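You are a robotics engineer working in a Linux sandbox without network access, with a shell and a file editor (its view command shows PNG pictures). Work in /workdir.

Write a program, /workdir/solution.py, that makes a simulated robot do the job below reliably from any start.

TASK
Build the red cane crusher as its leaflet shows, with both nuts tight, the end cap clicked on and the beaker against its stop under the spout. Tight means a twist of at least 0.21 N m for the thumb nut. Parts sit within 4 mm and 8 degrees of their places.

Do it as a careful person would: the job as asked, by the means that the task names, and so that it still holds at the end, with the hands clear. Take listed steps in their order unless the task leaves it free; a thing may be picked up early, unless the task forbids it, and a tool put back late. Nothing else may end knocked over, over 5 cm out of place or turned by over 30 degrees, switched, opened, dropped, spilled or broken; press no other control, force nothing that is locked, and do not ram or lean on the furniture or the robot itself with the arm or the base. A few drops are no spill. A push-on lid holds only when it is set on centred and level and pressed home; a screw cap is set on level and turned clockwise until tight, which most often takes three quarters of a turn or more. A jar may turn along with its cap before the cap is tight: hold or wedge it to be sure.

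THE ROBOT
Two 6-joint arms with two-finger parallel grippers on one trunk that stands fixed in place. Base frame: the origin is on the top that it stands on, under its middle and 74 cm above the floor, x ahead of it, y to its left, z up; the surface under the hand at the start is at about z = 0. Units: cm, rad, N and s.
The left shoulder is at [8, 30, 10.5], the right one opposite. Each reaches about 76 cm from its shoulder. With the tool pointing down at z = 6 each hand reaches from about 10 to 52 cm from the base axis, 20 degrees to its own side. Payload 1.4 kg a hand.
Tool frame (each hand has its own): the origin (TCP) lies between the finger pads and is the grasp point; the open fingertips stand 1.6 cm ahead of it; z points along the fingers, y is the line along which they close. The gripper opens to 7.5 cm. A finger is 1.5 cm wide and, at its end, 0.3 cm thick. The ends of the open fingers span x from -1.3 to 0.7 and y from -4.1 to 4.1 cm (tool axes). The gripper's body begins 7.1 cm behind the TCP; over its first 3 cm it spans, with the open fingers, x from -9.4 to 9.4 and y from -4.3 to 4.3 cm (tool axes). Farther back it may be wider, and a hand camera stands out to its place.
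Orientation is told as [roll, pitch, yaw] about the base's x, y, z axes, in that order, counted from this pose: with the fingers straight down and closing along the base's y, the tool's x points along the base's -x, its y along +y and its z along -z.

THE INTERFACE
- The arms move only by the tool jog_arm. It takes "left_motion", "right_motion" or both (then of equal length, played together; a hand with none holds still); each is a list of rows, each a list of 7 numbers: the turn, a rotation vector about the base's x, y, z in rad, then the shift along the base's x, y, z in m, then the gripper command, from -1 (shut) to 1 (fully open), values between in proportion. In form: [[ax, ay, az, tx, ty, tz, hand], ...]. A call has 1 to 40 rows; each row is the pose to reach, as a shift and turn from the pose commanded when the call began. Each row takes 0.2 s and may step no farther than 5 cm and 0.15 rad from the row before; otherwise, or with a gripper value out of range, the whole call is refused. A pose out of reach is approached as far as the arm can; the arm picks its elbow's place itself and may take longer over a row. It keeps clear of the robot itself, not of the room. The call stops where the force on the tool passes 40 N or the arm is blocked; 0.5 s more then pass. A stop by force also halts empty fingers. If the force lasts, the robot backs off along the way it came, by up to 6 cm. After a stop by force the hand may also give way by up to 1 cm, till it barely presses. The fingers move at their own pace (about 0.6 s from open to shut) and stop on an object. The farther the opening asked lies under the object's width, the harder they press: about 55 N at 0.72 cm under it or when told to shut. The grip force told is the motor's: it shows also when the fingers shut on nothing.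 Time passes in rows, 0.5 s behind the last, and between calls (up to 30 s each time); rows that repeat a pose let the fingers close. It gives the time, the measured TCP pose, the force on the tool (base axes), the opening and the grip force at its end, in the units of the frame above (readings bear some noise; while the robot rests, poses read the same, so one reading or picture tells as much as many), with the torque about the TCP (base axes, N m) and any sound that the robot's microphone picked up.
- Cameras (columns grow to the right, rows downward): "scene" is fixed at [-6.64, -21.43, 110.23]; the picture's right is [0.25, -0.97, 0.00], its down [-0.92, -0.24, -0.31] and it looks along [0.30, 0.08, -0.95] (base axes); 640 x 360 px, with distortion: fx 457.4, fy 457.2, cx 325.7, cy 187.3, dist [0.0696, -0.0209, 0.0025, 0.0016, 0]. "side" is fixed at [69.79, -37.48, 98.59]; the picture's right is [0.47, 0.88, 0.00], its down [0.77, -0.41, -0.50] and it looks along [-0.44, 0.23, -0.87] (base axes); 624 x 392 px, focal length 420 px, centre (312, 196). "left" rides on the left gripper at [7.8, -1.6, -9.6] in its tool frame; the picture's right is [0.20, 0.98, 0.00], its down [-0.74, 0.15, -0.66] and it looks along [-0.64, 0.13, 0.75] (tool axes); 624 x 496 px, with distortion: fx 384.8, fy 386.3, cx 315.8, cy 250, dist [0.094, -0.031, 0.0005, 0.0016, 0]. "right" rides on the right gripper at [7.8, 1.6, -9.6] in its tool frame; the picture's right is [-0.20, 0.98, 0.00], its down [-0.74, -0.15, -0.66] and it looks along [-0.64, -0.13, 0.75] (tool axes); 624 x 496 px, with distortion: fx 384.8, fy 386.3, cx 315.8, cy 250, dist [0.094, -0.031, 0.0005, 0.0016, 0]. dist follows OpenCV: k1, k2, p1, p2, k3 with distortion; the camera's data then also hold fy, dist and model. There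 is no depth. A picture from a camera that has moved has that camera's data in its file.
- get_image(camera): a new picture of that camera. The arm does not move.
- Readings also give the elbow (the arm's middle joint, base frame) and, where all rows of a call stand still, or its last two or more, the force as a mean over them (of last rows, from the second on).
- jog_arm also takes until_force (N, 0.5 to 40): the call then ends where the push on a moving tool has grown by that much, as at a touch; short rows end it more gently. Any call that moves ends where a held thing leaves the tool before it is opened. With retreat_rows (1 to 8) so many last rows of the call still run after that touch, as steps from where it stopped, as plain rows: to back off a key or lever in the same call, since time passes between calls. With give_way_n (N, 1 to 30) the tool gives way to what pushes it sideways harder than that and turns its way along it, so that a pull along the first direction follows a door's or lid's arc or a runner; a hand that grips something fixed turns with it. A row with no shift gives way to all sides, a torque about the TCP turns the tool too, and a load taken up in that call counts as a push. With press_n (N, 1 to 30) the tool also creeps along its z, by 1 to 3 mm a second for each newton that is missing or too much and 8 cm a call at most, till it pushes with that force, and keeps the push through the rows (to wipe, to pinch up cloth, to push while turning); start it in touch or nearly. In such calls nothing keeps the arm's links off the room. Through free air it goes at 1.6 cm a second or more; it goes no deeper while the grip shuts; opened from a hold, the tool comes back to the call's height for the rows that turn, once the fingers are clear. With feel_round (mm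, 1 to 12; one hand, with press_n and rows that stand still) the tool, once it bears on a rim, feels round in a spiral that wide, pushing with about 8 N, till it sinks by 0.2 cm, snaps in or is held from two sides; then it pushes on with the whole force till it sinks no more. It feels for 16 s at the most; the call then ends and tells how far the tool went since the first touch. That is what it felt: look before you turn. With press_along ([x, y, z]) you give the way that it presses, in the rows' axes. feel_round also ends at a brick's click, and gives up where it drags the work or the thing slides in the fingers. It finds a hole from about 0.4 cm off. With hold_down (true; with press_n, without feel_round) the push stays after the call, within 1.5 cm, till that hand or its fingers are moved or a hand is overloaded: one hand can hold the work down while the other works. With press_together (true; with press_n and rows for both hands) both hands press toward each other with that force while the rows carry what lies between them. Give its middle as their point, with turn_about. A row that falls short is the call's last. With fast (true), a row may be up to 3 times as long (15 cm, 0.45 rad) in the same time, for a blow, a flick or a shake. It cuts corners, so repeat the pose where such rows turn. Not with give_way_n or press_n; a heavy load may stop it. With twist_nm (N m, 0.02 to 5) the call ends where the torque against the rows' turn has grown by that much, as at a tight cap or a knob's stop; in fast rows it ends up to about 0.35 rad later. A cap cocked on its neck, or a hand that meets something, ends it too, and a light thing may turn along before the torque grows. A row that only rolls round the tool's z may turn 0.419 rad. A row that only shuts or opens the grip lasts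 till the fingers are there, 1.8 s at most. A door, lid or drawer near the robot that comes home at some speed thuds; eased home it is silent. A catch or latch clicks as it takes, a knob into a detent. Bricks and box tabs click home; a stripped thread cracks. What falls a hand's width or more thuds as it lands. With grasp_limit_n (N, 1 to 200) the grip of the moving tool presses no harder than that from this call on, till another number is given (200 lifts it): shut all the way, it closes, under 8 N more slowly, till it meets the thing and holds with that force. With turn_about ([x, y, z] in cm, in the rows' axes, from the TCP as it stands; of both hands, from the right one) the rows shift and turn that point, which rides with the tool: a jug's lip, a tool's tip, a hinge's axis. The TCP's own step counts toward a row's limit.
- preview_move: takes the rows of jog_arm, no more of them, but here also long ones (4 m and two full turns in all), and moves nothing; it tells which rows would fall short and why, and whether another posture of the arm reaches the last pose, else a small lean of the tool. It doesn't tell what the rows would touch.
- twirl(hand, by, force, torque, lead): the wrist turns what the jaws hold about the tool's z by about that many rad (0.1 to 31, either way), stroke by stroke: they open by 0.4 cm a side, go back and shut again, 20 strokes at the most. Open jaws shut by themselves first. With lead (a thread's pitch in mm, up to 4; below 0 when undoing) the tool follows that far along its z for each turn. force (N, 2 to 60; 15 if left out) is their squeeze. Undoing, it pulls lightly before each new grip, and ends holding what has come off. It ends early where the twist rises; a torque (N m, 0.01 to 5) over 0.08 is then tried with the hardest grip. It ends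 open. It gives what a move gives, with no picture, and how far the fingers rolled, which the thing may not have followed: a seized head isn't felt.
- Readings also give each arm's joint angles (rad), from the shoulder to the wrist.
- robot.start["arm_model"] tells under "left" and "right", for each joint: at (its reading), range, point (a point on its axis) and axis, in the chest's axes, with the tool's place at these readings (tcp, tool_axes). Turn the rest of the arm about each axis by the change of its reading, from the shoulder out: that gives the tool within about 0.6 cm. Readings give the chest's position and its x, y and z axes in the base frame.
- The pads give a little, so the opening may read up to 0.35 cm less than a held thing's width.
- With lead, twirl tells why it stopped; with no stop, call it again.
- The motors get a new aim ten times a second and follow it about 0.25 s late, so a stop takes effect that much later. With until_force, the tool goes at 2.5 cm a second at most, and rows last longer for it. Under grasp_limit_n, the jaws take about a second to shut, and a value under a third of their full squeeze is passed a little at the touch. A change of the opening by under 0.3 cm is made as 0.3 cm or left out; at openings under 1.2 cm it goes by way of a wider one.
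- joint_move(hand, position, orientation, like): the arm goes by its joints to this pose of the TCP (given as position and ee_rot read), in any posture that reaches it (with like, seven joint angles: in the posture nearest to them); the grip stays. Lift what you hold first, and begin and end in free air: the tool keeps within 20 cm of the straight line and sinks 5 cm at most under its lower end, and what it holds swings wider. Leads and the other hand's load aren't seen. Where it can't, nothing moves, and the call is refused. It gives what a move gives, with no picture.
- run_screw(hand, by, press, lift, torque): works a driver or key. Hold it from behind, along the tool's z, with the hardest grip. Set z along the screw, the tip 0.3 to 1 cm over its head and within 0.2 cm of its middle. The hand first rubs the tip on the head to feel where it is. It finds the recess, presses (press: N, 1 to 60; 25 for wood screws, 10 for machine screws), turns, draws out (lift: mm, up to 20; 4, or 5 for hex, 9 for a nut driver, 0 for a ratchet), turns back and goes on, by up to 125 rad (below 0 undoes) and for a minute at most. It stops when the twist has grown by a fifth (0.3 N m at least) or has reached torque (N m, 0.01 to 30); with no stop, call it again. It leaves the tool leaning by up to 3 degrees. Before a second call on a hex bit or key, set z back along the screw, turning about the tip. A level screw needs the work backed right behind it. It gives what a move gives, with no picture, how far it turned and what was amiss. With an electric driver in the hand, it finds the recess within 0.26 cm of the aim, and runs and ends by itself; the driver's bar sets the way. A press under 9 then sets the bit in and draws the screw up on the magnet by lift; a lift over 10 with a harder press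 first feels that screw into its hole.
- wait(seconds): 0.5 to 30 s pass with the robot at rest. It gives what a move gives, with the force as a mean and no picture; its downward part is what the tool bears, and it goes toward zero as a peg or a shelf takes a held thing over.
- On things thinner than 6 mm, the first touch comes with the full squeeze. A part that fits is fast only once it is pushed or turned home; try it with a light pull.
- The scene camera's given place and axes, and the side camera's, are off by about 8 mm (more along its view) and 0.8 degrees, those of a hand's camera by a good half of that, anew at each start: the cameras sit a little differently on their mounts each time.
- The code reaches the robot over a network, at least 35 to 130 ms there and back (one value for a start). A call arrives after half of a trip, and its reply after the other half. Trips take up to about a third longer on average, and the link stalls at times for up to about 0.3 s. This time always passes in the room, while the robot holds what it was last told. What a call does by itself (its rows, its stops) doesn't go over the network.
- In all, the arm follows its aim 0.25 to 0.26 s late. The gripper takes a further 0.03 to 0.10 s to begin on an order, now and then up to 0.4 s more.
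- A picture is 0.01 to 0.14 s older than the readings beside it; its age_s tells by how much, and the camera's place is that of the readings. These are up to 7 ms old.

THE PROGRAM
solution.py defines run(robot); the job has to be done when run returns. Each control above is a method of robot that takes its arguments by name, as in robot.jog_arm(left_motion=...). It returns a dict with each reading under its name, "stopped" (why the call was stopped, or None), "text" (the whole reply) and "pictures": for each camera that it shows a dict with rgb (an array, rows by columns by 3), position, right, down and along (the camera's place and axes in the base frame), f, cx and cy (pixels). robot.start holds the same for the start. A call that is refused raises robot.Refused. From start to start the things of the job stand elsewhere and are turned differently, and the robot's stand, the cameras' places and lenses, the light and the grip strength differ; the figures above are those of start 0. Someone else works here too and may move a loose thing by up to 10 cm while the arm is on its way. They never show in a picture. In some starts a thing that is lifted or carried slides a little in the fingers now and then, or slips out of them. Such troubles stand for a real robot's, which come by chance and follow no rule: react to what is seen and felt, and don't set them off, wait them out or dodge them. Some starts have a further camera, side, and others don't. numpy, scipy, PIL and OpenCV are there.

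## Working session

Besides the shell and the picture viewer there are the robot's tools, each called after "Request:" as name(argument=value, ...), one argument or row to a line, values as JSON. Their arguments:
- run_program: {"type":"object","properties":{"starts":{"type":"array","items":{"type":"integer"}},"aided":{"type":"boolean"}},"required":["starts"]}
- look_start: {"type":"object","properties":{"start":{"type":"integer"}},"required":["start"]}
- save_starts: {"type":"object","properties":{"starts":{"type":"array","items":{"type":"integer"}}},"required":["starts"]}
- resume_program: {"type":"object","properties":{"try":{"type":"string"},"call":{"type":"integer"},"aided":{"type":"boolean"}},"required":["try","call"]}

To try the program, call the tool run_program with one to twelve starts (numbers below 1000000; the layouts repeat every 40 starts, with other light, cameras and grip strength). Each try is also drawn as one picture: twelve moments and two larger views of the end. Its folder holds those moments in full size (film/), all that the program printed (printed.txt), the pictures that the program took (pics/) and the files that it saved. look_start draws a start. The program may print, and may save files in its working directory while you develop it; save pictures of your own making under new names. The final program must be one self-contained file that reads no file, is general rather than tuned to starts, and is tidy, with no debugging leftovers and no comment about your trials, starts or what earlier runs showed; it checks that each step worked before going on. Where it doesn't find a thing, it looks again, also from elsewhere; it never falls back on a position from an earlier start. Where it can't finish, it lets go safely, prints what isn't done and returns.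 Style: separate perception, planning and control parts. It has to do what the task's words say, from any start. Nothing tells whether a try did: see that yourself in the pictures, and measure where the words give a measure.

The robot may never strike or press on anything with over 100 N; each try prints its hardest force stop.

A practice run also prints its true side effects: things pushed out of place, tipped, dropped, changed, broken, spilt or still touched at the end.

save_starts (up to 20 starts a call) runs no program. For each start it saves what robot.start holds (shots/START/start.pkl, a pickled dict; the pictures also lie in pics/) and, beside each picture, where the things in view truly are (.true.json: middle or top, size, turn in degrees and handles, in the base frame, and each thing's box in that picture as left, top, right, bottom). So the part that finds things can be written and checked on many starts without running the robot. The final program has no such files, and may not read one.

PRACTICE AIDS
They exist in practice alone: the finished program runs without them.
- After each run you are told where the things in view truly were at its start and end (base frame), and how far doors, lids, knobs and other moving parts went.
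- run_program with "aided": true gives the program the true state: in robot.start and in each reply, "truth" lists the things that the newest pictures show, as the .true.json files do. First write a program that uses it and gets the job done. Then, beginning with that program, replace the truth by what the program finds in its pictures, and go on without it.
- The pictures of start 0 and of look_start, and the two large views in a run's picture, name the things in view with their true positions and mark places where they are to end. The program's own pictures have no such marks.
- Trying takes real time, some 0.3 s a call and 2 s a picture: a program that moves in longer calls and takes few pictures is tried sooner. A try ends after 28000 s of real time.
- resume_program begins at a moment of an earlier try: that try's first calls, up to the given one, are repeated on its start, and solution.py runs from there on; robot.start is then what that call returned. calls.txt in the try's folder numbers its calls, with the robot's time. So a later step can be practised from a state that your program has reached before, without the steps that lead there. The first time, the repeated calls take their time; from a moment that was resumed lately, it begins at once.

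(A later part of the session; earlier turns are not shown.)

View /workdir/tmp/a.png

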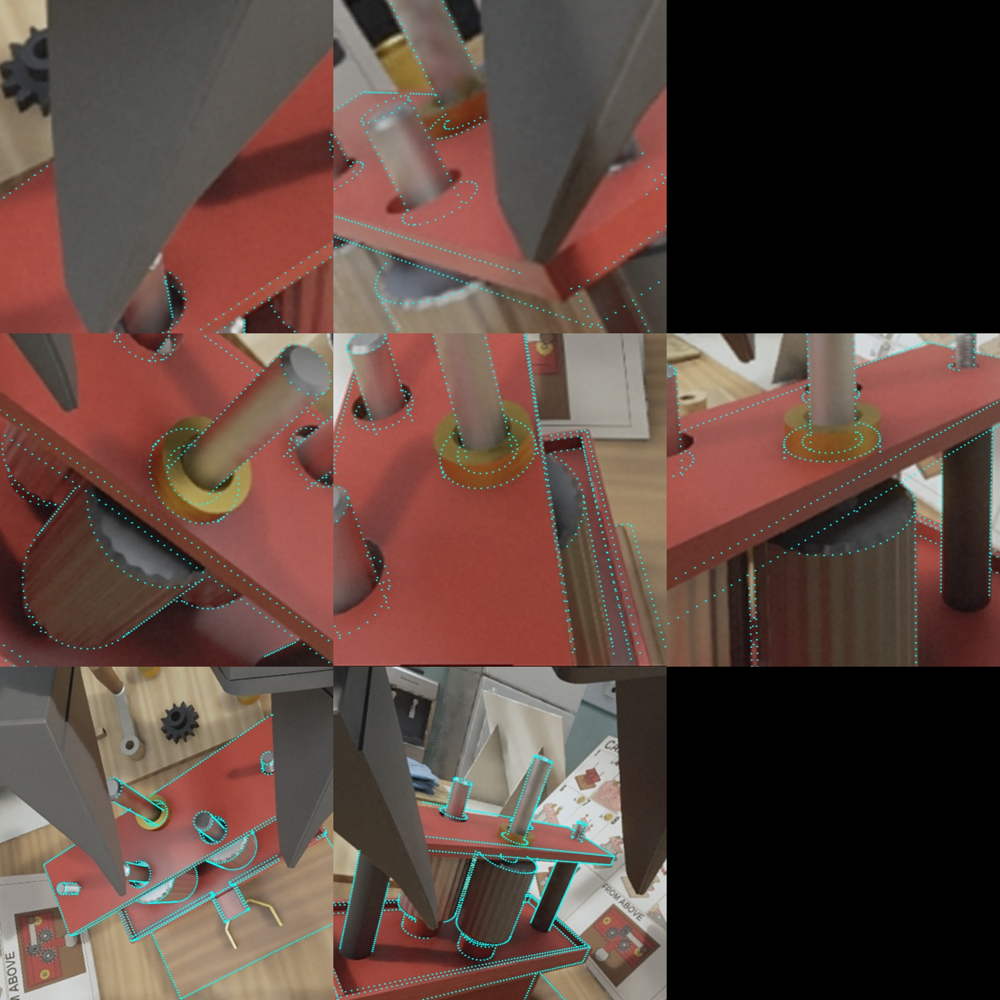

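```bash
cd /workdir && sed -n 1,135p src/f_find.py
```

```text
# ======================================================================================================================
# Perception: finding things on the table
# ======================================================================================================================

TINTS = ("red", "brass", "grey", "black", "odd", "pale", "ribbed", "plumb")


def ramp(values, low, high):
    return np.clip((values - low) / (high - low), 0, 1)


def disc(radius):
    return cv2.getStructuringElement(cv2.MORPH_ELLIPSE, (2 * int(round(radius)) + 1,) * 2)


class Chart:
    """A grid over a part of the table."""

    def __init__(self, xs, ys, pitch):
        self.low, self.pitch = np.array([xs[0], ys[0]], float), pitch
        axes = [np.arange(*span, pitch) for span in (xs, ys)]
        self.places = lattice(*axes).reshape(len(axes[0]), -1, 2)

    def points(self, z):
        return np.dstack([self.places, np.full(self.places.shape[:2], z)])

    def read(self, values, points):
        cells = (np.reshape(points, (-1, np.shape(points)[-1]))[:, :2] - self.low) / self.pitch
        return ndimage.map_coordinates(values, cells.T, order=1, mode="nearest").reshape(np.shape(points)[:-1])

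    def peaks(self, values, least, apart):
        """Places and values of the peaks, the highest first."""
        top = (values >= cv2.dilate(values, disc(apart / self.pitch))) & (values > least)
        order = np.argsort(-values[top])
        return list(zip(self.places[top][order], values[top][order]))


def wood_hues(pictures):
    """For each hand, the warmth and the reddishness of the table's wood in its pictures."""
    points, found = Chart((10, 44), (-50, 60), 1.5).points(0.5).reshape(-1, 3), {}
    for picture in pictures:
        pixels = picture.project(points[picture.shows(points)])[0]
        if len(pixels):
            found.setdefault(picture.hand, []).append(sample(picture.hues(), pixels[None])[0, :, :2])
    return tuple(tuple(np.median(np.concatenate(found.get(hand) or found[OTHER[hand]]), 0)) for hand in HANDS)


@functools.lru_cache(10)
def tints_of(picture, wood):
    """How much (0 to 255) each pixel has of each of the tints, and last whether it is clear of the robot."""
    warmth, red, light = cv2.split(picture.hues() - np.float32([*wood[HANDS.index(picture.hand)], 0]))
    small = np.clip(cv2.resize(light, None, fx=0.25, fy=0.25) * 45, 0, 255).astype(np.uint8)
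    shade = cv2.resize(cv2.medianBlur(small, 31), tuple(picture.size)) / np.float32(45) - light
    ridges = picture.ridges()[BORDER:-BORDER, BORDER:-BORDER]
    down = -picture.frame.world()[2, :3]
    away = (np.dstack(np.meshgrid(*map(np.arange, picture.size))) - picture.centre) * down[2] - picture.focal * down[:2]
    angle = 2 * np.arctan2(away[..., 1], away[..., 0], dtype=np.float32)
    plumb = cv2.dilate(-ridges[..., 0] * np.cos(angle) - ridges[..., 1] * np.sin(angle), disc(2))
    ribs = cv2.magnitude(*cv2.split(cv2.blur(ridges, (17, 17))))
    tints = [ramp(red, 0.17, 0.32), ramp(-red, 0.07, 0.22), ramp(-warmth, 0.17, 0.33),
             ramp(shade, 0.1, 0.45) * ramp(-warmth, 0.05, 0.22), ramp(cv2.magnitude(warmth, 1.5 * red), 0.18, 0.3),
             ramp(-warmth, -0.12, 0.18), ramp(ribs, 0.25, 0.5), ramp(plumb, 0.3, 0.9), np.ones_like(red)]
    clear = picture.clear_of_robot()
    return np.array([(tint * clear).astype(np.uint8) for tint in tints])


def cover(kind, wood, at, picture, reach=0, step=2):
    """For each shift in a picture, by how much a part's silhouette takes in more of its tint than the ring round it
    does, weighed like an edge of the ring's length. A roll's ribs count too."""
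    hulls = [picture.project(carry(at, corners))[0] / step for corners in kind.hulls]
    low = np.concatenate(hulls).min(0) - 8 / step
    size = np.minimum(np.concatenate(hulls).max(0) + 8 / step - low, 400).astype(int) + 1
    inside = np.zeros(size[::-1], np.uint8)
    for pixels in hulls:
        cv2.fillConvexPoly(inside, cv2.convexHull(np.int32(8 * (pixels - low))), 1, shift=3)
    ring = cv2.dilate(inside, disc(6 / step)) - cv2.dilate(inside, disc(1 / step))
    *tints, clear = (cv2.warpAffine(tints_of(picture, wood)[k], np.c_[np.eye(2) / step, reach - low], size + 2 * reach)
                     for k in [TINTS.index(tint) for tint in kind.signs[:2]] + [-1])
    own, area, near, rim = (cv2.matchTemplate(layer, zone, cv2.TM_CCORR) / 255
                            for zone in (inside, ring) for layer in (np.max(tints, 0), clear))
    ribs, weight = Outline(picture, RIBS, Frame(at, None)).scores(reach, step) if kind in ROLLS else (0, 0)
    return (own / (area + 5) - near / (rim + 5)) * rim * np.float32(step ** 2 / 25) + ribs - np.float32(0.15 * weight)


def overview(pictures, wood, chart, levels, screens=(), asides=0.0):
    """The mean tints that the pictures show at the chart's points on each level, and how well these are seen. Where a
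    level's aside is not zero, a tint has to show so far to the left and to the right of a point."""
    sums = np.zeros((len(levels), *chart.places.shape[:2], len(TINTS) + 1), np.float32)
    for picture in pictures:
        eye = picture.eye()
        for level_sums, (z, aside) in zip(sums, np.broadcast(levels, asides)):
            rays = chart.points(z) - eye
            near = rays @ picture.frame.world()[:3, 2] > 0.65 * norm(rays)
            rays = rays[near]
            pixels = picture.project([eye + rays + step * unit(np.cross(rays, Z)) for step in {-aside, aside}])[0]
            weights = np.all((pixels > 2) & (pixels < picture.size - 3), (0, 2)) * np.minimum(1, 34 / norm(rays)) ** 2.5
            weights *= ramp(-unit(rays)[:, 2], 0.2, 0.6)
            weights[weights > 0] *= unhidden(eye + rays[weights > 0], eye, screens)
            columns, rows = np.clip(np.round(pixels).astype(int), 0, picture.size - 1).T
            level_sums[near] += tints_of(picture, wood)[:, rows, columns].min(-1).T * (weights[:, None] / 255)
    return dict(zip(TINTS, np.moveaxis(sums[..., :-1] / (sums[..., -1:] + 0.03), -1, 0))), sums[..., -1]


def find_rectangle(chart, values, half, angles, xs, ys, band=2.0):
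    """The best fit, and its pose, of a rectangle whose values are higher than those round it, with its middle within
    the given spans."""
    count = int((np.hypot(*half) + band) / chart.pitch)
    offsets, best = lattice(*[np.arange(-count, count + 1) * chart.pitch] * 2), (-1.0, None)
    allowed = np.all((chart.places > (xs[0], ys[0])) & (chart.places < (xs[1], ys[1])), -1)
    for angle in angles:
        beyond = (np.abs(offsets @ rot_about(Z, angle)[:2, :2]) - half).max(1).reshape(2 * count + 1, -1)
        inside, rim = (beyond < 0) & (beyond > -2 * band), (beyond > 0) & (beyond < band)
        kernel = (inside / inside.sum() - rim / rim.sum()).astype(np.float32)
        fit = cv2.filter2D(values, -1, kernel, borderType=cv2.BORDER_REPLICATE)[allowed]
        if fit.max() > best[0]:
            best = fit.max(), pose((*chart.places[allowed][fit.argmax()], 0)) @ spin(angle)
    return best


def find_tray(pictures):
    """The pose of the base's red tray on the table, roughly and but for half a turn."""
    chart = Chart((6, 52), (-36, 46), 0.5)
    tints, seen = overview(pictures, wood_hues(pictures), chart, [8.3])
    redness = (tints["red"][0] - 0.3) * ramp(seen[0], 0, 0.3)
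    fit, at = find_rectangle(chart, redness, (10.5, 4.5), np.arange(0, 180, 3) * DEG, (10, 46), (-32, 42), 2.5)
    if fit < 0.15:
        raise Trouble("the crusher's base is not to be seen")
    return at


def find_base(pictures):
    """The base's pose, as far as roughly calibrated pictures tell it."""
    tray = find_tray(pictures)

    def turned(angle):
```

```bash
cd /workdir && sed -n 305,482p src/f_find.py; cat dev/lib.py | head -70
```

```text
    wall = np.maximum.accumulate(grey * (chart.places[..., 0] > 42), 0)
    for turn, middle, inner in ((0, y + 9, y + 9), (np.pi, y + 56, y + 48), (np.pi, y - 38, y - 32)):
        at = find_rectangle(chart, wall, (4, 11), np.arange(-12, 13) * DEG, (46, 60), (inner - 1, inner + 1), 1.5)[1]
        at = at @ pose((-4, middle - inner, 0)) if turn else find_card(points, middle)
        fit, frame = 0.0, None
        for back in (0, 3, -3, 6):
            if fit < 0.42:
                starts = [at @ pose((back + (SHEET_DEPTH if turn else 0), along, 0)) @ spin(turn)
                          for along in (0, -4, 4)]
                fit, frame = max(placed(STAND, starts, (1.5, 2.2)), (fit, frame), key=lambda found: found[0])
        scene.stands.append((STAND, frame))
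        log("stand", frame.at[:2, 3], yaw_of(frame.at) / DEG, fit, "from", at[:2, 3], yaw_of(at) / DEG)
        if fit < 0.3:
            scene.clutter.append(block((-0.5, SHEET_DEPTH), (-27, 27), (0, 27)).moved(at))
    known = scene.solids() + TRUNK
    far = (np.abs(chart.places[..., 1] - y) > 50) & (seen[0] > 0.1)
    far &= np.min([solid.distance(chart.points(0.1)) for solid in known], 0) > 2
    large = cv2.morphologyEx(np.uint8((odd > 0.6) & far & (chart.places[..., 0] < 44)), cv2.MORPH_OPEN, disc(8))
    for outline in cv2.findContours(large, cv2.RETR_EXTERNAL, cv2.CHAIN_APPROX_SIMPLE)[0]:
        centre, size, angle = cv2.minAreaRect(np.float32(outline[:, 0, ::-1] * chart.pitch + chart.low))
        at = pose((*centre, 0)) @ spin(angle * DEG)
        scene.clutter += [Solid(at, np.r_[np.array(size) / 2 + rim, top], False) for rim, top in ((0, 9), (3, 1.5))]


def guesses(scene, kind, spot, upright):
    """Poses in which a kind may lie at a spot, each with the shifts over which to seek it."""
    below = spot[2] + 0.3 if kind.shape.size < 3 else 2.5
    for tilt in kind.rests:
        flat = tilt % 180 == 0
        if upright == (flat and kind.fold != 1):
            axes = rot_about(X, tilt * DEG)
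            extent = norm(((kind.corners - kind.shape.middle) @ axes.T)[:, :2]).max()
            span = 1.0 if extent < 1.8 else 1.6 if extent < 3.9 else 4.5
            steps = np.arange(-span, span + 0.01, 0.1 if span < 1.5 else 0.16)
            rises = (-0.4, -0.2, 0, 0.2, 0.4) if extent < 3.9 else (0,)
            heights = [0] if upright else np.add.outer(scene.levels(spot, extent, below), rises).ravel()
            shifts = lattice(steps, steps, heights)
            if upright:
                shifts[:, 2] = scene.ground(spot + shifts, below)
            level = shifts[:, 2].mean()
            count = 1 if upright else int(9 * extent ** 0.85 * (1 if flat else min(1, abs(tilt) / 60)))
            for angle, own in lattice(np.arange(count) * 2 * np.pi / count, np.arange(3 if kind.fold > 1 else 1)):
                turned = rot_about(Z, angle) @ axes @ rot_about(Z, own * 10 * DEG)
                yield tilt, kind.resting(turned, spot, level), shifts - level * Z


def polish(shape, at, pictures, screens, bonus):
    """A better pose near a rough one, sought by turning the shape about one axis after the other."""
    shifts, step = lattice(*[np.arange(-0.6, 0.61, 0.1)] * 3), min(0.7 / shape.size, 0.2)
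    for axis, turns in ((Z, (-1, 0, 1)), (None, (-2, -1, 0, 1, 2)), (Z, (-0.5, 0, 0.5))):
        axis = unit(np.cross(Z, at[:3, 2] + 0.01 * X)) if axis is None else axis
        turned = [turn_about(carry(at, shape.middle), rot(axis * turn * step)) @ at for turn in turns]
        at = max((seek(shape, each, pictures, shifts, screens, bonus) for each in turned), key=lambda f: f[0])[1]
    return at


@dataclass(order=True)
class Match:
    """A part that may lie somewhere: the evidence for it, and how well it agrees with the pictures."""
    evidence: float = -np.inf
    fit: float = 0.0
    part: Part = field(default=None, compare=False)


def judge(scene, kind, at, views, screens, cov):
    """A kind's match with views, settled from a rough pose."""
    weight, fit, frame = refine(kind.shape, at, views, screens, cov, (3, 3, 2.5, 2))
    tinted = sum(cover(kind, scene.wood, frame.at, picture, 1).max() for picture in views)
    return Match((fit - 0.4) * weight + 0.7 * tinted, fit + 0.7 * tinted / (weight + 20), Part(kind, frame))


def identify(scene, pictures, spot, kinds, upright):
    """The best match of the kinds, upright or else, with what lies at a spot."""
    screens = [solid for solid in scene.screens() if solid.distance(spot) < 22]
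    views = best_views(pictures, spot, 2.0, 5, screens)
    bonuses = {kind: functools.partial(cover, kind, scene.wood) for kind in kinds}
    tried = [(*seek(kind.shape, at, views[:2 + (kind.shape.size < 3)], shifts, screens, bonuses[kind]), kind, tilt)
             for kind in kinds if len(views) > 1 for tilt, at, shifts in guesses(scene, kind, spot, upright)]
    cov = doubt(3 * DEG, [0.4, 0.4, 0.1]) if upright else doubt(6 * DEG, 0.4)
    chosen, best = [], Match()
    for _, at, kind, tilt in sorted(tried, key=lambda entry: -entry[0]):
        if len(chosen) < (3 if upright else 7) and chosen.count((kind, tilt)) < (2 if upright else 3):
            chosen.append((kind, tilt))
            if not upright:
                at = polish(kind.shape, at, views[:3], screens, bonuses[kind])
            best = max(best, judge(scene, kind, at, views, screens, cov))
    if not upright and best.part and best.part.kind in ROLLS:
        either_way = best.part.frame.at @ turn_about(4.45 * Z, rot_about(X, np.array([0, np.pi])))
        best = max(judge(scene, kind, at, views, screens, cov) for kind in kinds if kind in ROLLS for at in either_way)
    return best


def sign_maps(scene, pictures, chart, on_crusher):
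    """Maps of the signs of parts, each as (sign, levels, values on them, least value of a peak, distance of peaks).
    Beside the tints, the signs are the ribs of a lying roll and the plumb sides of a thin sleeve or a thick roll."""
    plain = [0.9, 2.3, 3.3, 4.2] + [8.8, 17.9] * on_crusher
    levels, asides = np.array([(z, 0) for z in plain] + [(3, 0.94), (5.5, 0.94), (8, 0.94), (9.3, 0.59), (10.7, 0.59),
                                                         (3.7, 2.1), (6.3, 2.1)]).T
    tints, seen = overview(pictures, scene.wood, chart, levels, scene.screens(scene.parts), asides)
    tints = {tint: values * ramp(seen, 0, 0.8) for tint, values in tints.items()}

    def blurred(values, blur):
        return cv2.GaussianBlur(values, (0, 0), blur / chart.pitch)

    def opened(values, radius):
        return cv2.morphologyEx(values, cv2.MORPH_OPEN, disc(radius / chart.pitch))

    searches = [("brass", [0, 1], 0.1, 0.5), ("black", [0, 1], 0.15, 0.7), ("red", [1], 0.25, 2.0),
                ("grey", [1, 2], 0.18, 0.9)]
    searches += [(tint, [k], 0.25, 0.5) for tint in ("brass", "black") for k in (4, 5)] * on_crusher
    for tint, picked, least, blur in searches:
        maps = [blurred(values, blur) for values in tints[tint][picked]]
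        yield tint, levels[picked], [each - 0.9 * opened(each, min(5 * blur, 7.0)) for each in maps], least, 3 * blur
    ribs = [blurred(opened(blurred(each, 0.5), 1.2), 0.7) for each in tints["ribbed"][2:4]]
    yield "ribbed", [2.5] * 2, ribs, 0.15, 3.0
    sleeve, shaft, body = (blurred(each.mean(0), 0.18) for each in np.split(tints["plumb"][-7:], (3, 5)))
    yield "thin", [5.5], [sleeve], 0.42, 2.0
    yield "thick", [5.5], [np.sqrt(shaft * body)], 0.38, 3.0


def by_a_foot(point):
    """Whether a point lies where the bolts of an arm's foot may pass for parts."""
    return min(solid.distance(point * [1, 1, 0]) for solid in FOOT_PLATES) < 2


def spots_in(scene, pictures, xs, ys, on_crusher=False):
    """Places that show a sign of a part, the clearest first, as (sign, point)."""
    chart, spots = Chart(xs, ys, 0.33), []
    for sign, levels, maps, least, apart in sign_maps(scene, pictures, chart, on_crusher):
        for place, value in chart.peaks(np.max(maps, 0), least, apart):
            point = np.r_[place, levels[np.argmax([chart.read(values, place) for values in maps])]]
            if scene.is_open(point, sign != "grey") and point[2] - scene.ground(point, point[2]) < 6.1:
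                if sign == "red":
                    zone = [(middle - 8, middle + 8) for middle in place]
                    point[:2] = find_rectangle(chart, maps[0], (10, 3), np.arange(0, 180, 10) * DEG, *zone)[1][:2, 3]
                trust = 0.3 if sign != "brass" and by_a_foot(point) else 1.0
                spots.append((value * {"brass": 2.0, "ribbed": 0.8}.get(sign, 1.0) * trust, sign, point))
    return [spot[1:] for spot in sorted(spots, key=lambda spot: -spot[0])]


def kinds_at(scene, sign, spot):
    """The missing kinds that may lie at a spot which no known part takes up."""
    if any(solid.distance(spot) < 0.9 for part in scene.parts for solid in part.solids()):
        return []
    return [kind for kind in scene.missing() if sign in kind.signs]


def has_room(scene, part):
    """Whether such a part is missing, and nothing known stands where it does."""
    inside = carry(part.frame.at, part.kind.balls[:, :3])
    x, y, z = carry(inverse(scene.stands[0][1].at) @ part.frame.at, part.kind.corners).T
    return (part.kind in scene.missing() and inside[:, 2].min() > 0 and scene.is_open(part.middle(), True)
            and not np.any((x > z * np.tan(CARD_LEAN) + 0.3) & (np.abs(y) < 21))
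            and all(solid.distance(inside).min() > -0.1 for solid in scene.walls() + scene.floors(2.5))
            and all(solid.distance(part.middle()) > 0.5 and np.all(solid.distance(inside) > 0.5 * part.kind.balls[:, 3])
                    for other in scene.parts for solid in other.solids()))


def accept(scene, match, fit, evidence):
    """Adds a match's part to the scene if it is good enough and has room there."""
    part = match.part
    if match.fit > fit and match.evidence > evidence and has_room(scene, part):
        part.frame = Frame(grounded(scene, part.kind, part.frame.at), doubt(3 * DEG, 0.2))
        scene.parts.append(part)
        log("ok", part.kind.name, part.middle(), round(match.evidence), match.fit, round(np.arccos(0.999999 * part.frame.at[2, 2]) / DEG))
        return True
    return False


def find_plain_parts(scene, pictures, xs, ys, on_crusher=False):
    """Adds the missing parts that pictures of a zone show beyond doubt. Returns the spots at which others may lie."""
    spots = spots_in(scene, pictures, xs, ys, on_crusher)
    for sign, spot in spots[:80]:
        kinds = kinds_at(scene, sign, spot)
        if kinds and sign != "ribbed":
            match = identify(scene, pictures, spot, kinds, sign != "red")
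            accept(scene, match, 0.62 if sign in ("thin", "thick") else 0.72, 70)
    return spots
import sys,pickle,glob,time,os
os.environ['OMP_NUM_THREADS']='1'
sys.path.insert(0,'/workdir');sys.path.insert(0,'/workdir/tmp')
from mont import mont
from truth import truth
exec(compile(''.join(open(f).read() for f in sorted(glob.glob('/workdir/src/*.py'))),'/workdir/tmp/all.py','exec'))
open('/workdir/tmp/all.py','w').write(''.join(open(f).read() for f in sorted(glob.glob('/workdir/src/*.py'))))
cv2.setNumThreads(1)
np.set_printoptions(precision=2,suppress=True,linewidth=170)
NOM={h:Arm(h) for h in HANDS}
def rpy(e): return Rotation.from_euler('xyz',e).as_matrix()@TOOL_DOWN
def old(run):
    out=[]
    for f in sorted(glob.glob(f'/workdir/runs/{run}/p*.pkl')):
        d=pickle.load(open(f,'rb'))
        if d['cam'] in HANDS and d['tag']!='grip':
            L=d['last'];d['q']={h:NOM[h].joints_for(pose(L[h+'_position'],rpy(L[h+'_ee_rot']))) for h in HANDS};d['shot']=d['r']['pictures'][d['cam']];out.append(d)
    return out
def oldpic(d,M,cov=doubt(.12*DEG,.05)):
    h=d['cam'];B=[M[k].balls(M[k].true_joints(d['q'][k]),hand_balls(k,d['last'][k+'_opening'])) for k in HANDS]
    return Picture(d['shot'],h,d['q'][h],Frame(M[h].camera(d['q'][h])[0],cov),B)
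def models(): return {h:Arm(h) for h in HANDS}
def showm(M):
    for h in HANDS: v=M[h].values;print('  ',h,'off',v[:6]/DEG,'sag',v[6:12]/DEG,'mount',v[12:15]/DEG,v[15:18],'foot',v[18:21]/DEG,v[21:])
def loadK(s):
    D=old(f'005_start{s}')+(old(f'008_start{s}') if s!=22 else [])
    a,b,cams,sup,*_=pickle.load(open(f'/workdir/tmp/K{s}.pkl','rb'));M=models();M['left'].values=a;M['right'].values=b
    P=[oldpic(d,M) for d in D]
    for p,c,n in zip(P,cams,sup):
        if n>60: p.frame.at=c;p.frame.cov=doubt(.05*DEG,.03)
        p.n=n
    return P,M
def tri(obs):
    A=0;b=0
    for p,px in obs:
        r=unit(p.frame.at[:3,:3]@np.r_[p.slopes([px])[0],1]);m=np.eye(3)-np.outer(r,r);A=A+m;b=b+m@p.eye()
    x=np.linalg.solve(A,b);return x,max(norm(p.project(x)[0]-px) for p,px in obs)
def draw(o,size=300,pad=1.15,mark=True,r=12):
    pts,px,n,w=o.lay();c=(px.min(0)+px.max(0))/2;half=max(12,(px.max(0)-px.min(0)).max()/2*pad);k=size/2/half
    M=np.array([[-k,0,size/2+k*c[0]],[0,-k,size/2+k*c[1]]]);im=cv2.warpAffine((255*(o.picture.rgb[:,:,::-1]/255.)**0.8).astype(np.uint8),M,(size,size),flags=cv2.INTER_CUBIC)
    if mark:
        for p in px@M[:,:2].T+M[:,2]: cv2.circle(im,tuple(np.round(p*16).astype(int)),r,(255,255,0),-1,cv2.LINE_AA,4)
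    return im

def survey(run,M=None):
    """pictures of a dev run, as the program would have them"""
    M=M or models();P=[]
    meta=pickle.load(open(f'/workdir/runs/{run}/meta.pkl','rb'));files=sorted(glob.glob(f'/workdir/runs/{run}/keep/*.png'));files=[f for f in files if not os.path.basename(f).startswith('000')]
    assert len(files)==len(meta),(len(files),len(meta))
    for m,f in zip(meta,files):
        L=m['last'];q={h:NOM[h].joints_for(pose(L[h+'_position'],rpy(L[h+'_ee_rot']))) for h in HANDS}
        d=dict(cam=m['cam'],last=L,q=q,shot=dict(m['lens'],rgb=cv2.imread(f)[:,:,::-1].copy()))
        P.append(oldpic(d,M));P[-1].d=d
    return P,M
def sheet(P,cols=6,scale=.42,out='/workdir/tmp/a.png'):
    ims=[]
    for k,p in enumerate(P):
        im=np.ascontiguousarray((p if isinstance(p,np.ndarray) else p.rgb)[::-1,::-1,::-1]);cv2.putText(im,str(k),(5,45),0,1.6,(0,255,255),3);ims.append(im)
    mont(ims,cols,out,scale)
def calib(run):
    """survey pictures with their (cached) unanchored calibration"""
    P,M=survey(run);f=f'/workdir/tmp/U{run}.pkl'
    if not os.path.exists(f):
        C=Calibration(M,P);pickle.dump((M['left'].values,M['right'].values,{k:v for k,v in vars(C).items() if k not in('arms','pictures')}),open(f,'wb'));return P,M,C
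    M['left'].values,M['right'].values,v=pickle.load(open(f,'rb'));C=Calibration.__new__(Calibration);vars(C).update(v,arms=M,pictures=P);C._place_cameras();return P,M,C
def reball(P,M):
    for p in P: p.place_robot([M[k].balls(M[k].true_joints(p.d['q'][k]),hand_balls(k,p.d['last'][k+'_opening'])) for k in HANDS])
def tbase(s):
    b=[t for t in truth(s%40) if t['name']=='crusher base'][0];return b['centre'][:2],b['yaw']
def anchored(s):
```

```bash
cd /workdir && sed -n 70,200p dev/lib.py | grep -n "def runpic" -A16; sed -n 70,200p dev/lib.py | grep -n "def ck_scene" -A12; cat dev/pics.py; python3 - <<'E'
import pickle
m=pickle.load(open('/workdir/runs/039_start91/meta.pkl','rb'))
print([(x['n'],x['cam'][0]) for x in m if 880<x['n']<1000])
E
```

```text
45:def runpic(run,n,values,load={}):
46-    """a run's picture by call number, placed by calibrated arms"""
47-    meta=pickle.load(open(f'/workdir/runs/{run}/meta.pkl','rb'));files=sorted(glob.glob(f'/workdir/runs/{run}/keep/*.png'),key=lambda f:int(os.path.basename(f).split('_')[0]))[-len(meta):]
48-    k=[m['n'] for m in meta].index(n);m=meta[k];L=m['last'];M=models()
49-    for h in HANDS: M[h].values=values[h]
50-    rd={h:NOM[h].joints_for(pose(L[h+'_position'],rpy(L[h+'_ee_rot']))) for h in HANDS};q={h:M[h].true_joints(rd[h],load.get(h,0)) for h in HANDS};h=m['cam']
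51-    p=Picture(dict(m['lens'],rgb=cv2.imread(files[k])[:,:,::-1].copy()),h,rd[h],Frame(M[h].tool(q[h])@M[h].mount(),doubt(.2*DEG,.08)),[M[k].balls(q[k],hand_balls(k,L[k+'_opening'])) for k in HANDS])
52-    p.cams={k:M[k].tool(q[k])@M[k].mount() for k in HANDS};return p
53-def runall(run,lo=0,hi=10**6,fixed=True):
54-    """scene after the survey and the pictures between two calls"""
55-    d=pickle.load(open(f'/workdir/runs/{run}/scene.pkl','rb'));S=unpack_scene(d)
56-    ns=[m['n'] for m in pickle.load(open(f'/workdir/runs/{run}/meta.pkl','rb')) if lo<=m['n']<=hi];P=[]
57-    for n in ns:
58-        p=runpic(run,n,d['values']);p.n=n;P.append(p)
59-    return S,P
60-def truth_in(run,S,name):
61-    s=int(run.split('start')[1])%40;G=gauge(s,S.base.frame.at)
63:def ck_scene(f):
64-    """scene and arm values of a checkpoint"""
65-    st=pickle.load(open(glob.glob('/workdir/runs/'+f+'*.pkl')[0],'rb'));K={k.name:k for k in COUNTS};S=unpack_scene(st)
66-    S.parts=[Part(K[n],Frame(a,c,S.base.frame if k is not None else None),None if k is None else SEATS[k]) for n,a,c,k in st['full']];return S,st['values']
67-def pics45(run,n=45):
68-    meta=pickle.load(open(f'/workdir/runs/{run}/meta.pkl','rb'));files=sorted(glob.glob(f'/workdir/runs/{run}/keep/*.png'),key=lambda f:int(os.path.basename(f).split('_')[0]))[-len(meta):]
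69-    M=models();P=[]
70-    for m,f in list(zip(meta,files))[:n]:
71-        L=m['last'];q={h:NOM[h].joints_for(pose(L[h+'_position'],rpy(L[h+'_ee_rot']))) for h in HANDS}
72-        d=dict(cam=m['cam'],last=L,q=q,shot=dict(m['lens'],rgb=cv2.imread(f)[:,:,::-1].copy()));P.append(oldpic(d,M,doubt(.2*DEG,.08)));P[-1].d=d;P[-1].n=m['n']
73-    return P,M
74-def loadG(run):
75-    """calibrated survey pictures and the scene without parts (tmp/q6.py)"""
# pics.py RUN n1 n2 ... [-s scale] [-c cols] [-z x0 y0 x1 y1]: pictures of a run by call number
import sys,glob,pickle,os,cv2,numpy as np
sys.path.insert(0,'/workdir/tmp')
from mont import mont
a=sys.argv[1:];run=a.pop(0);sc=.5;cols=4;z=None;ns=[]
while a:
    x=a.pop(0)
    if x=='-s': sc=float(a.pop(0))
    elif x=='-c': cols=int(a.pop(0))
    elif x=='-z': z=[int(a.pop(0)) for _ in range(4)]
    else: ns.append(int(x))
meta=pickle.load(open(f'/workdir/runs/{run}/meta.pkl','rb'))
d=f'/workdir/runs/{run}/keep';d=d if os.path.isdir(d) else d[:-4]+'pics'
files=[f for f in sorted(glob.glob(d+'/*.png'),key=lambda f:int(os.path.basename(f).split('_')[0])) if not os.path.basename(f).startswith('000')]
files=files[len(files)-len(meta):]
ims=[]
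for n in ns:
    k=min(range(len(meta)),key=lambda i:abs(meta[i]['n']-n));im=np.ascontiguousarray(cv2.imread(files[k])[::-1,::-1])
    if z: im=np.ascontiguousarray(im[z[1]:z[3],z[0]:z[2]])
    im=(255*(im/255.)**.8).astype(np.uint8);cv2.putText(im,str(meta[k]['n']),(5,25),0,.8,(0,255,255),2);ims.append(im)
mont(ims,cols,'/workdir/tmp/a.png',sc)
[(881, 'r'), (885, 'l'), (887, 'l'), (888, 'r'), (890, 'l'), (892, 'l'), (893, 'r'), (899, 'r'), (901, 'r'), (903, 'r'), (905, 'r'), (907, 'r'), (909, 'r'), (911, 'r'), (913, 'r'), (915, 'r'), (921, 'r'), (923, 'r'), (925, 'r'), (927, 'r'), (929, 'r'), (931, 'r'), (933, 'r'), (935, 'r'), (937, 'r'), (944, 'r'), (946, 'r'), (948, 'r'), (950, 'r'), (952, 'r'), (955, 'r'), (957, 'r'), (959, 'r'), (961, 'r'), (968, 'r'), (970, 'r'), (972, 'r'), (974, 'r'), (976, 'r'), (978, 'r'), (980, 'r'), (982, 'r'), (984, 'r'), (990, 'r'), (992, 'r'), (994, 'r'), (996, 'r'), (998, 'r')]
```

```bash
cd /workdir && python3 dev/pics.py 039_start91 881 888 893 899 901 903 905 907 909 911 913 915 -s 0.45
```

```text
(no output)
```

View /workdir/tmp/a.png

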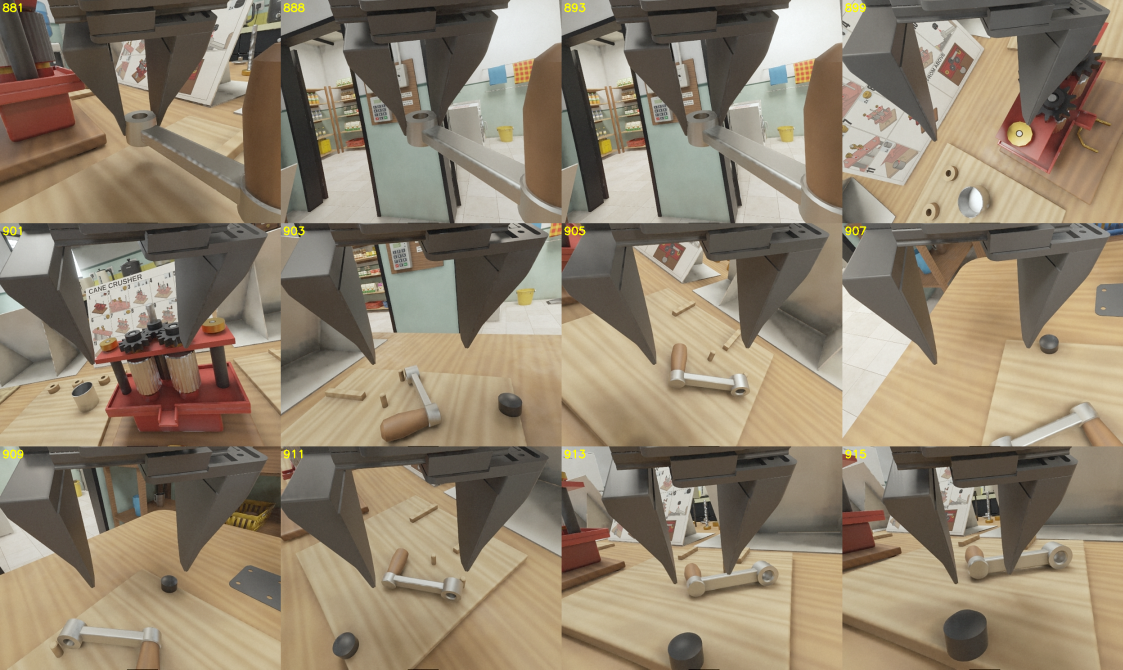

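```bash
cd /workdir && python3 - <<'E'
exec(open('/workdir/dev/sub.py').read())
sub('f_find', """        best = max(judge(scene, kind, at, views, screens, cov) for kind in kinds if kind in ROLLS for at in either_way)
    return best""", """        best = max(judge(scene, kind, at, views, screens, cov) for kind in kinds if kind in ROLLS for at in either_way)
    if best.part and best.part.kind is CRANK:
        for at in best.part.frame.at @ turn_about(np.array([4.4, 0, 0.85]), rot(np.pi * np.eye(3))):
            at = polish(CRANK.shape, at, views[:3], screens, bonuses[CRANK])
            best = max(best, judge(scene, CRANK, at, views, screens, cov))
    return best""")
E
cat > tmp/q40.py <<'E'
exec(open('/workdir/dev/lib.py').read())
S,V=ck_scene('039_start91/ck_*_s17')
S.parts=[p for p in S.parts if p.kind is not CRANK]
for ns,spot in (((903,905,907),(25.36,-47.16,2.39)),((903,905,907,909,911),(25.49,-45.9,2.87)),((925,927,929),(25.72,-45.69,2.39)),((946,948,950),(25.65,-45.8,2.39))):
    P=[runpic('039_start91',n,V) for n in ns]
    t=time.time();m=identify(S,P,np.array(spot),[CRANK],False);print(m.evidence,m.fit,m.part.middle(),time.time()-t)
E
python3 tmp/q40.py; grep -n "def turn_about" -A5 src/a_geom.py;  grep -n "^def rot(" -A5 src/a_geom.py
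```

```text
269.08844722689753 0.8680519699294784 [ 29.28 -42.62   2.6 ] 4.714454412460327
484.2652077236929 0.8778786371462909 [ 29.34 -42.72   2.46] 5.121753215789795
319.20249649939694 0.909289236897369 [ 29.41 -42.69   2.4 ] 4.94378137588501
208.50127272682363 0.8598774074164688 [ 29.42 -42.7    2.47] 4.715179681777954
128:def turn_about(point, axes):
129-    return pose(point - axes @ point, axes)
130-
131-
132-def yaw_of(t):
133-    return np.arctan2(t[1, 0], t[0, 0])
72:def rot(vector):
73-    """Rotation matrices of rotation vectors."""
74-    vector = np.asarray(vector, float)
75-    angle = norm(vector)[..., None, None]
76-    k = skew(unit(vector))
77-    return np.eye(3) + np.sin(angle) * k + (1 - np.cos(angle)) * (k @ k)
```

```bash
cd /workdir && cat > tmp/q41.py <<'E'
exec(open('/workdir/dev/lib.py').read())
OUT=[]
def log(*a):
    if a[0]=='VERIFY': OUT.append(a)
res={}
for run in sys.argv[1:]:
    ns=[m['n'] for m in pickle.load(open(f'/workdir/runs/{run}/meta.pkl','rb'))]
    for k in range(1,20):
        f=glob.glob(f'/workdir/runs/{run}/ck_*_s{k:02d}.pkl')
        if not f: continue
        n=int(os.path.basename(f[0]).split('_')[1]);S,V=ck_scene(f'{run}/ck_*_s{k:02d}');seat=SEATS[k]
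        P=[runpic(run,m,V) for m in [m for m in ns if m<=n][-2:]]
        p=Part(seat.kind,Frame(S.base.frame.at,None));p.sit(seat,S.base);S.parts.append(p)
        at=find_in_seat(S,p,P);a=OUT[-1]
        if a[3]>20: res.setdefault(k,[]).append((round(float(a[2]),2),int(a[3]),at is not None and bool(sits_well(seat,at))))
for k in res: print(k,SEATS[k].kind.name,sorted(res[k],reverse=True)[:4],len(res[k]))
E
(python3 tmp/q41.py 039_start{60,61,70,74} > tmp/o1.txt 2>&1 &  python3 tmp/q41.py 039_start{77,88,91,67} > tmp/o2.txt 2>&1; wait; cat tmp/o1.txt tmp/o2.txt | sort -n); for s in 60 61 70 74 77 88 91; do awk '/LEG 18/{p=1} /LEG 19/{p=0} p' runs/039_start$s/log.txt | grep -E "^press|^VERIFY end|^slide" | sed -e 's/  */ /g;s/\[ /[/g' | awk '{if($1=="VERIFY") printf "V %s %s %s %s | ", $4,$6,$7,$8; else printf "%s %s:%s ", substr($1,1,1),$2,$3} END{print ""}'; done
```

```text
1 bush [(0.33, 127, False), (0.26, 144, False), (0.25, 149, False), (0.23, 133, False)] 4
1 bush [(0.5, 31, True), (0.41, 106, False), (0.35, 116, False), (0.33, 145, False)] 4
2 bush [(0.41, 94, False), (0.4, 109, False), (0.37, 96, False), (0.22, 100, False)] 4
2 bush [(0.54, 76, True), (0.49, 32, True), (0.43, 67, True), (0.34, 119, False)] 4
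3 long roll [(0.12, 251, False), (0.1, 258, False), (0.09, 295, False), (0.06, 254, False)] 4
3 long roll [(0.15, 237, False), (0.12, 237, False), (0.06, 187, False), (0.03, 195, False)] 4
4 short roll [(0.24, 282, False), (0.19, 147, False), (0.15, 290, False), (0.06, 235, False)] 4
4 short roll [(0.27, 114, False), (0.13, 177, False), (0.1, 219, False), (0.08, 213, False)] 4
5 short roll [(0.21, 323, False), (0.13, 232, False), (0.12, 207, False), (0.05, 250, False)] 4
5 short roll [(0.32, 90, False), (0.29, 285, False), (0.16, 211, False), (0.09, 263, False)] 4
6 sleeve [(0.1, 48, False), (0.02, 94, False), (0.0, 84, False), (-0.08, 71, False)] 4
6 sleeve [(0.15, 90, False), (0.11, 129, False), (0.09, 211, False), (-0.05, 203, False)] 4
7 sleeve [(-0.1, 63, False), (-0.14, 61, False)] 2
7 sleeve [(0.18, 42, False), (-0.24, 34, False)] 2
8 top plate [(0.09, 475, False), (0.08, 300, False), (0.05, 388, False), (0.04, 325, False)] 4
8 top plate [(0.18, 403, False), (0.05, 311, False), (0.02, 263, False), (-0.06, 173, False)] 4
9 bush [(0.43, 49, True), (0.38, 49, False), (0.25, 87, False), (0.21, 82, False)] 4
9 bush [(0.45, 55, True), (0.34, 50, False), (0.3, 38, False), (0.22, 88, False)] 4
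10 bush [(0.43, 47, True), (0.2, 72, False), (0.09, 120, False)] 3
10 bush [(0.48, 29, True), (0.11, 137, False)] 2
11 bush [(0.37, 55, False), (0.3, 37, False), (0.18, 52, False), (0.01, 84, False)] 4
11 bush [(0.65, 23, True), (0.22, 41, False)] 2
12 thumb nut [(0.09, 189, False), (0.07, 174, False), (0.07, 151, False), (-0.0, 109, False)] 4
12 thumb nut [(0.17, 118, False), (0.03, 163, False), (0.01, 103, False)] 3
13 thumb nut [(0.3, 109, False), (0.23, 92, False)] 2
14 gear [(0.07, 101, False), (0.03, 186, False), (0.0, 280, False)] 3
14 gear [(0.14, 250, False), (0.05, 350, False), (0.05, 244, False), (0.03, 198, False)] 4
15 gear [(0.08, 373, False), (0.06, 373, False), (0.03, 426, False)] 3
15 gear [(0.1, 260, False), (0.07, 409, False), (0.06, 248, False), (0.0, 427, False)] 4
16 gear [(0.08, 297, False), (0.07, 348, False), (0.01, 322, False)] 3
16 gear [(0.12, 170, False), (0.07, 103, False), (0.05, 389, False), (0.05, 305, False)] 4
17 crank [(0.17, 236, False), (0.0, 185, False), (-0.03, 133, False)] 3
17 crank [(0.17, 369, False), (0.13, 383, False), (0.07, 209, False), (0.05, 289, False)] 4
18 end cap [(0.41, 103, False), (0.27, 86, False), (0.1, 88, False)] 3
18 end cap [(0.5, 111, False), (0.24, 91, False), (0.21, 58, False), (0.14, 66, False)] 4
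19 beaker [(0.24, 31, False), (0.08, 99, False)] 2
19 beaker [(0.44, 80, True), (0.08, 91, False), (0.07, 98, False), (0.03, 117, False)] 4
s -0.25:0.14 p 6:0.05 p 9:-0.02 p 12:-0.19 p 15:-0.42 p 18:-0.64 p 21:-0.75 V 0.81 [0.09 -0.03 0.04] | 
s -0.25:0.14 p 6:0.03 p 9:-0.01 p 12:-0.11 p 15:-0.19 p 18:-0.4 p 21:-0.68 p 24:-0.81 V 0.88 [0.13 -0.04 0.04] | 
s -0.25:0.15 p 6:-0.03 p 9:-0.21 p 12:-0.3 p 15:-0.53 V 0.89 [0.06 0.01 0.03] | 
s -0.25:0.1 p 6:0.05 p 9:-0.01 p 12:-0.07 p 15:-0.31 p 18:-0.38 p 21:-0.62 V 0.75 [0.07 -0.02 0.03] | 
s -0.25:0.08 p 6:-0.03 p 9:-0.08 p 12:-0.14 p 15:-0.26 p 18:-0.47 p 21:-0.68 p 24:-0.81 V 0.79 [0.08 0.04 0.02] | 
s -0.25:0.09 p 6:-0.01 p 9:-0.12 p 12:-0.3 V 0.82 [0.05 0.02 0.02] | 
s -0.25:0.13 p 6:0.02 p 9:-0.07 p 12:-0.23 V 0.83 [0.01 0.09 0.03] | 
```

```bash
cd /workdir && cat > tmp/q42.py <<'E'
exec(open('/workdir/dev/lib.py').read())
OUT=[]
def log(*a):
    if a[0]=='VERIFY': OUT.append(a)
def brass(S,p,P):
    pts=carry(p.frame.world(),1.02*heading(np.arange(24)*np.pi/12)+1.72*Z);vals=[]
    for pic in P:
        seen=pic.shows(pts);seen[seen]=unhidden(pts[seen],pic.eye(),S.screens([p]))
        c,r=np.round(pic.project(pts[seen])[0]).astype(int).T
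        vals+=list(tints_of(pic,S.wood)[TINTS.index('brass')][r,c]/255)
    return round(float(np.mean(vals)),2) if vals else -1,len(vals)
pos=[];neg=[]
for run in sys.argv[1:]:
    ns=[m['n'] for m in pickle.load(open(f'/workdir/runs/{run}/meta.pkl','rb'))]
    for k in (1,2,3,9,10,11,12):
        f=glob.glob(f'/workdir/runs/{run}/ck_*_s{k:02d}.pkl')
        if not f: continue
        n=int(os.path.basename(f[0]).split('_')[1])
        for j in (k-1,k):
            if SEATS[j].kind is not BUSH: continue
            S,V=ck_scene(f'{run}/ck_*_s{k:02d}');seat=SEATS[j]
            P=[runpic(run,m,V) for m in [m for m in ns if m<=n][-2:]]
            p=S.fitted(seat)
            if not p: p=Part(seat.kind,Frame(S.base.frame.at,None));p.sit(seat,S.base);S.parts.append(p)
            at=find_in_seat(S,p,P);a=OUT[-1]
            if a[3]>20: (neg if j==k else pos).append((*brass(S,p,P),round(float(a[2]),2),int(a[3]),j,run[-2:]))
pickle.dump((pos,neg),open(f'/workdir/tmp/q42_{sys.argv[1]}.pkl','wb'))
E
(python3 tmp/q42.py 039_start{60,61,70,74} 037_start{56,57,59,63} 036_start{46,47,49} > tmp/o1.txt 2>&1 &  python3 tmp/q42.py 039_start{77,88,91,67} 037_start{64,65,66} 036_start{50,51,53,54} > tmp/o2.txt 2>&1; wait; cat tmp/o1.txt tmp/o2.txt | tail); python3 - <<'E'
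import pickle,glob,numpy as np
pos,neg=[sum(x,[]) for x in zip(*[pickle.load(open(f,'rb')) for f in glob.glob('/workdir/tmp/q42_*.pkl')])]
print(len(pos),sorted(pos)[:14]);print(len(neg),sorted(neg)[-14:])
print(np.percentile([p[0] for p in pos],[5,25,50]),np.percentile([p[2] for p in pos],[1,5,25,50]),np.percentile([p[3] for p in pos],[1,5,25,50]))
print(sorted([n for n in neg if n[2]>.42],key=lambda n:-n[2]))
E
```

```text
129 [(0.0, 19, 0.7, 69, 10, '64'), (0.04, 38, 0.65, 97, 11, '57'), (0.26, 27, 0.55, 81, 11, '53'), (0.31, 27, 0.56, 63, 9, '56'), (0.31, 31, 0.72, 93, 11, '59'), (0.34, 38, 0.7, 126, 11, '56'), (0.37, 38, 0.67, 99, 1, '53'), (0.39, 38, 0.59, 116, 9, '61'), (0.39, 39, 0.69, 111, 9, '60'), (0.4, 38, 0.67, 119, 11, '61'), (0.4, 48, 0.83, 151, 2, '47'), (0.41, 35, 0.63, 100, 1, '49'), (0.42, 38, 0.65, 105, 9, '57'), (0.44, 38, 0.73, 104, 11, '77')]
101 [(0.0, 48, 0.4, 109, 2, '91'), (0.0, 48, 0.41, 94, 2, '77'), (0.0, 48, 0.41, 106, 1, '60'), (0.0, 48, 0.45, 121, 1, '47'), (0.0, 48, 0.45, 148, 1, '57'), (0.0, 48, 0.47, 89, 1, '53'), (0.0, 48, 0.49, 32, 2, '61'), (0.0, 48, 0.5, 122, 1, '64'), (0.0, 48, 0.51, 55, 1, '54'), (0.0, 48, 0.53, 109, 2, '57'), (0.0, 48, 0.56, 88, 2, '54'), (0.0, 48, 0.57, 75, 1, '65'), (0.0, 48, 0.65, 27, 2, '46'), (0.06, 48, 0.35, 133, 1, '56')]
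[0.378 0.53  0.61 ] [0.5212 0.61   0.69   0.73  ] [ 63.   76.2 108.  123. ]
[(0.0, 38, 0.69, 25, 10, '47'), (0.0, 38, 0.65, 23, 11, '88'), (0.0, 48, 0.65, 27, 2, '46'), (0.0, 38, 0.64, 20, 10, '51'), (0.0, 39, 0.62, 22, 10, '53'), (0.0, 38, 0.62, 24, 10, '59'), (0.0, 39, 0.61, 35, 2, '50'), (0.0, 48, 0.57, 75, 1, '65'), (0.0, 48, 0.56, 88, 2, '54'), (0.0, 43, 0.54, 76, 2, '60'), (0.0, 48, 0.53, 109, 2, '57'), (0.0, 34, 0.53, 21, 11, '47'), (0.0, 48, 0.51, 55, 1, '54'), (0.0, 48, 0.5, 122, 1, '64'), (0.0, 34, 0.5, 31, 1, '74'), (0.0, 48, 0.49, 32, 2, '61'), (0.0, 27, 0.48, 29, 10, '74'), (0.0, 48, 0.47, 89, 1, '53'), (0.0, 32, 0.47, 65, 2, '49'), (0.0, 26, 0.45, 55, 9, '88'), (0.0, 41, 0.45, 106, 1, '66'), (0.0, 32, 0.45, 67, 2, '53'), (0.0, 48, 0.45, 148, 1, '57'), (0.0, 38, 0.45, 65, 10, '57'), (0.0, 39, 0.45, 87, 1, '63'), (0.0, 48, 0.45, 121, 1, '47'), (0.0, 38, 0.45, 43, 10, '49'), (0.0, 38, 0.43, 47, 10, '88'), (0.0, 35, 0.43, 49, 9, '61'), (0.0, 34, 0.43, 67, 2, '74'), (0.0, 38, 0.43, 42, 11, '57')]
```

```bash
cd /workdir && python3 - <<'E'
import glob,re,cv2,numpy as np
ims=[]
for run,k in (('037_start64',11),('037_start57',12),('036_start53',12)):
    L=open(f'/workdir/runs/{run}/log.txt').read().split(' s%02d '%k)[0]
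    v=re.findall(r'  v(\d+)',L)[-1];ims.append(cv2.resize(cv2.imread(glob.glob(f'/workdir/runs/{run}/v{v}*')[0])[:,:1000],None,fx=.6,fy=.6))
cv2.imwrite('/workdir/tmp/a.png',np.vstack(ims))
E
```

```text
(no output)
```

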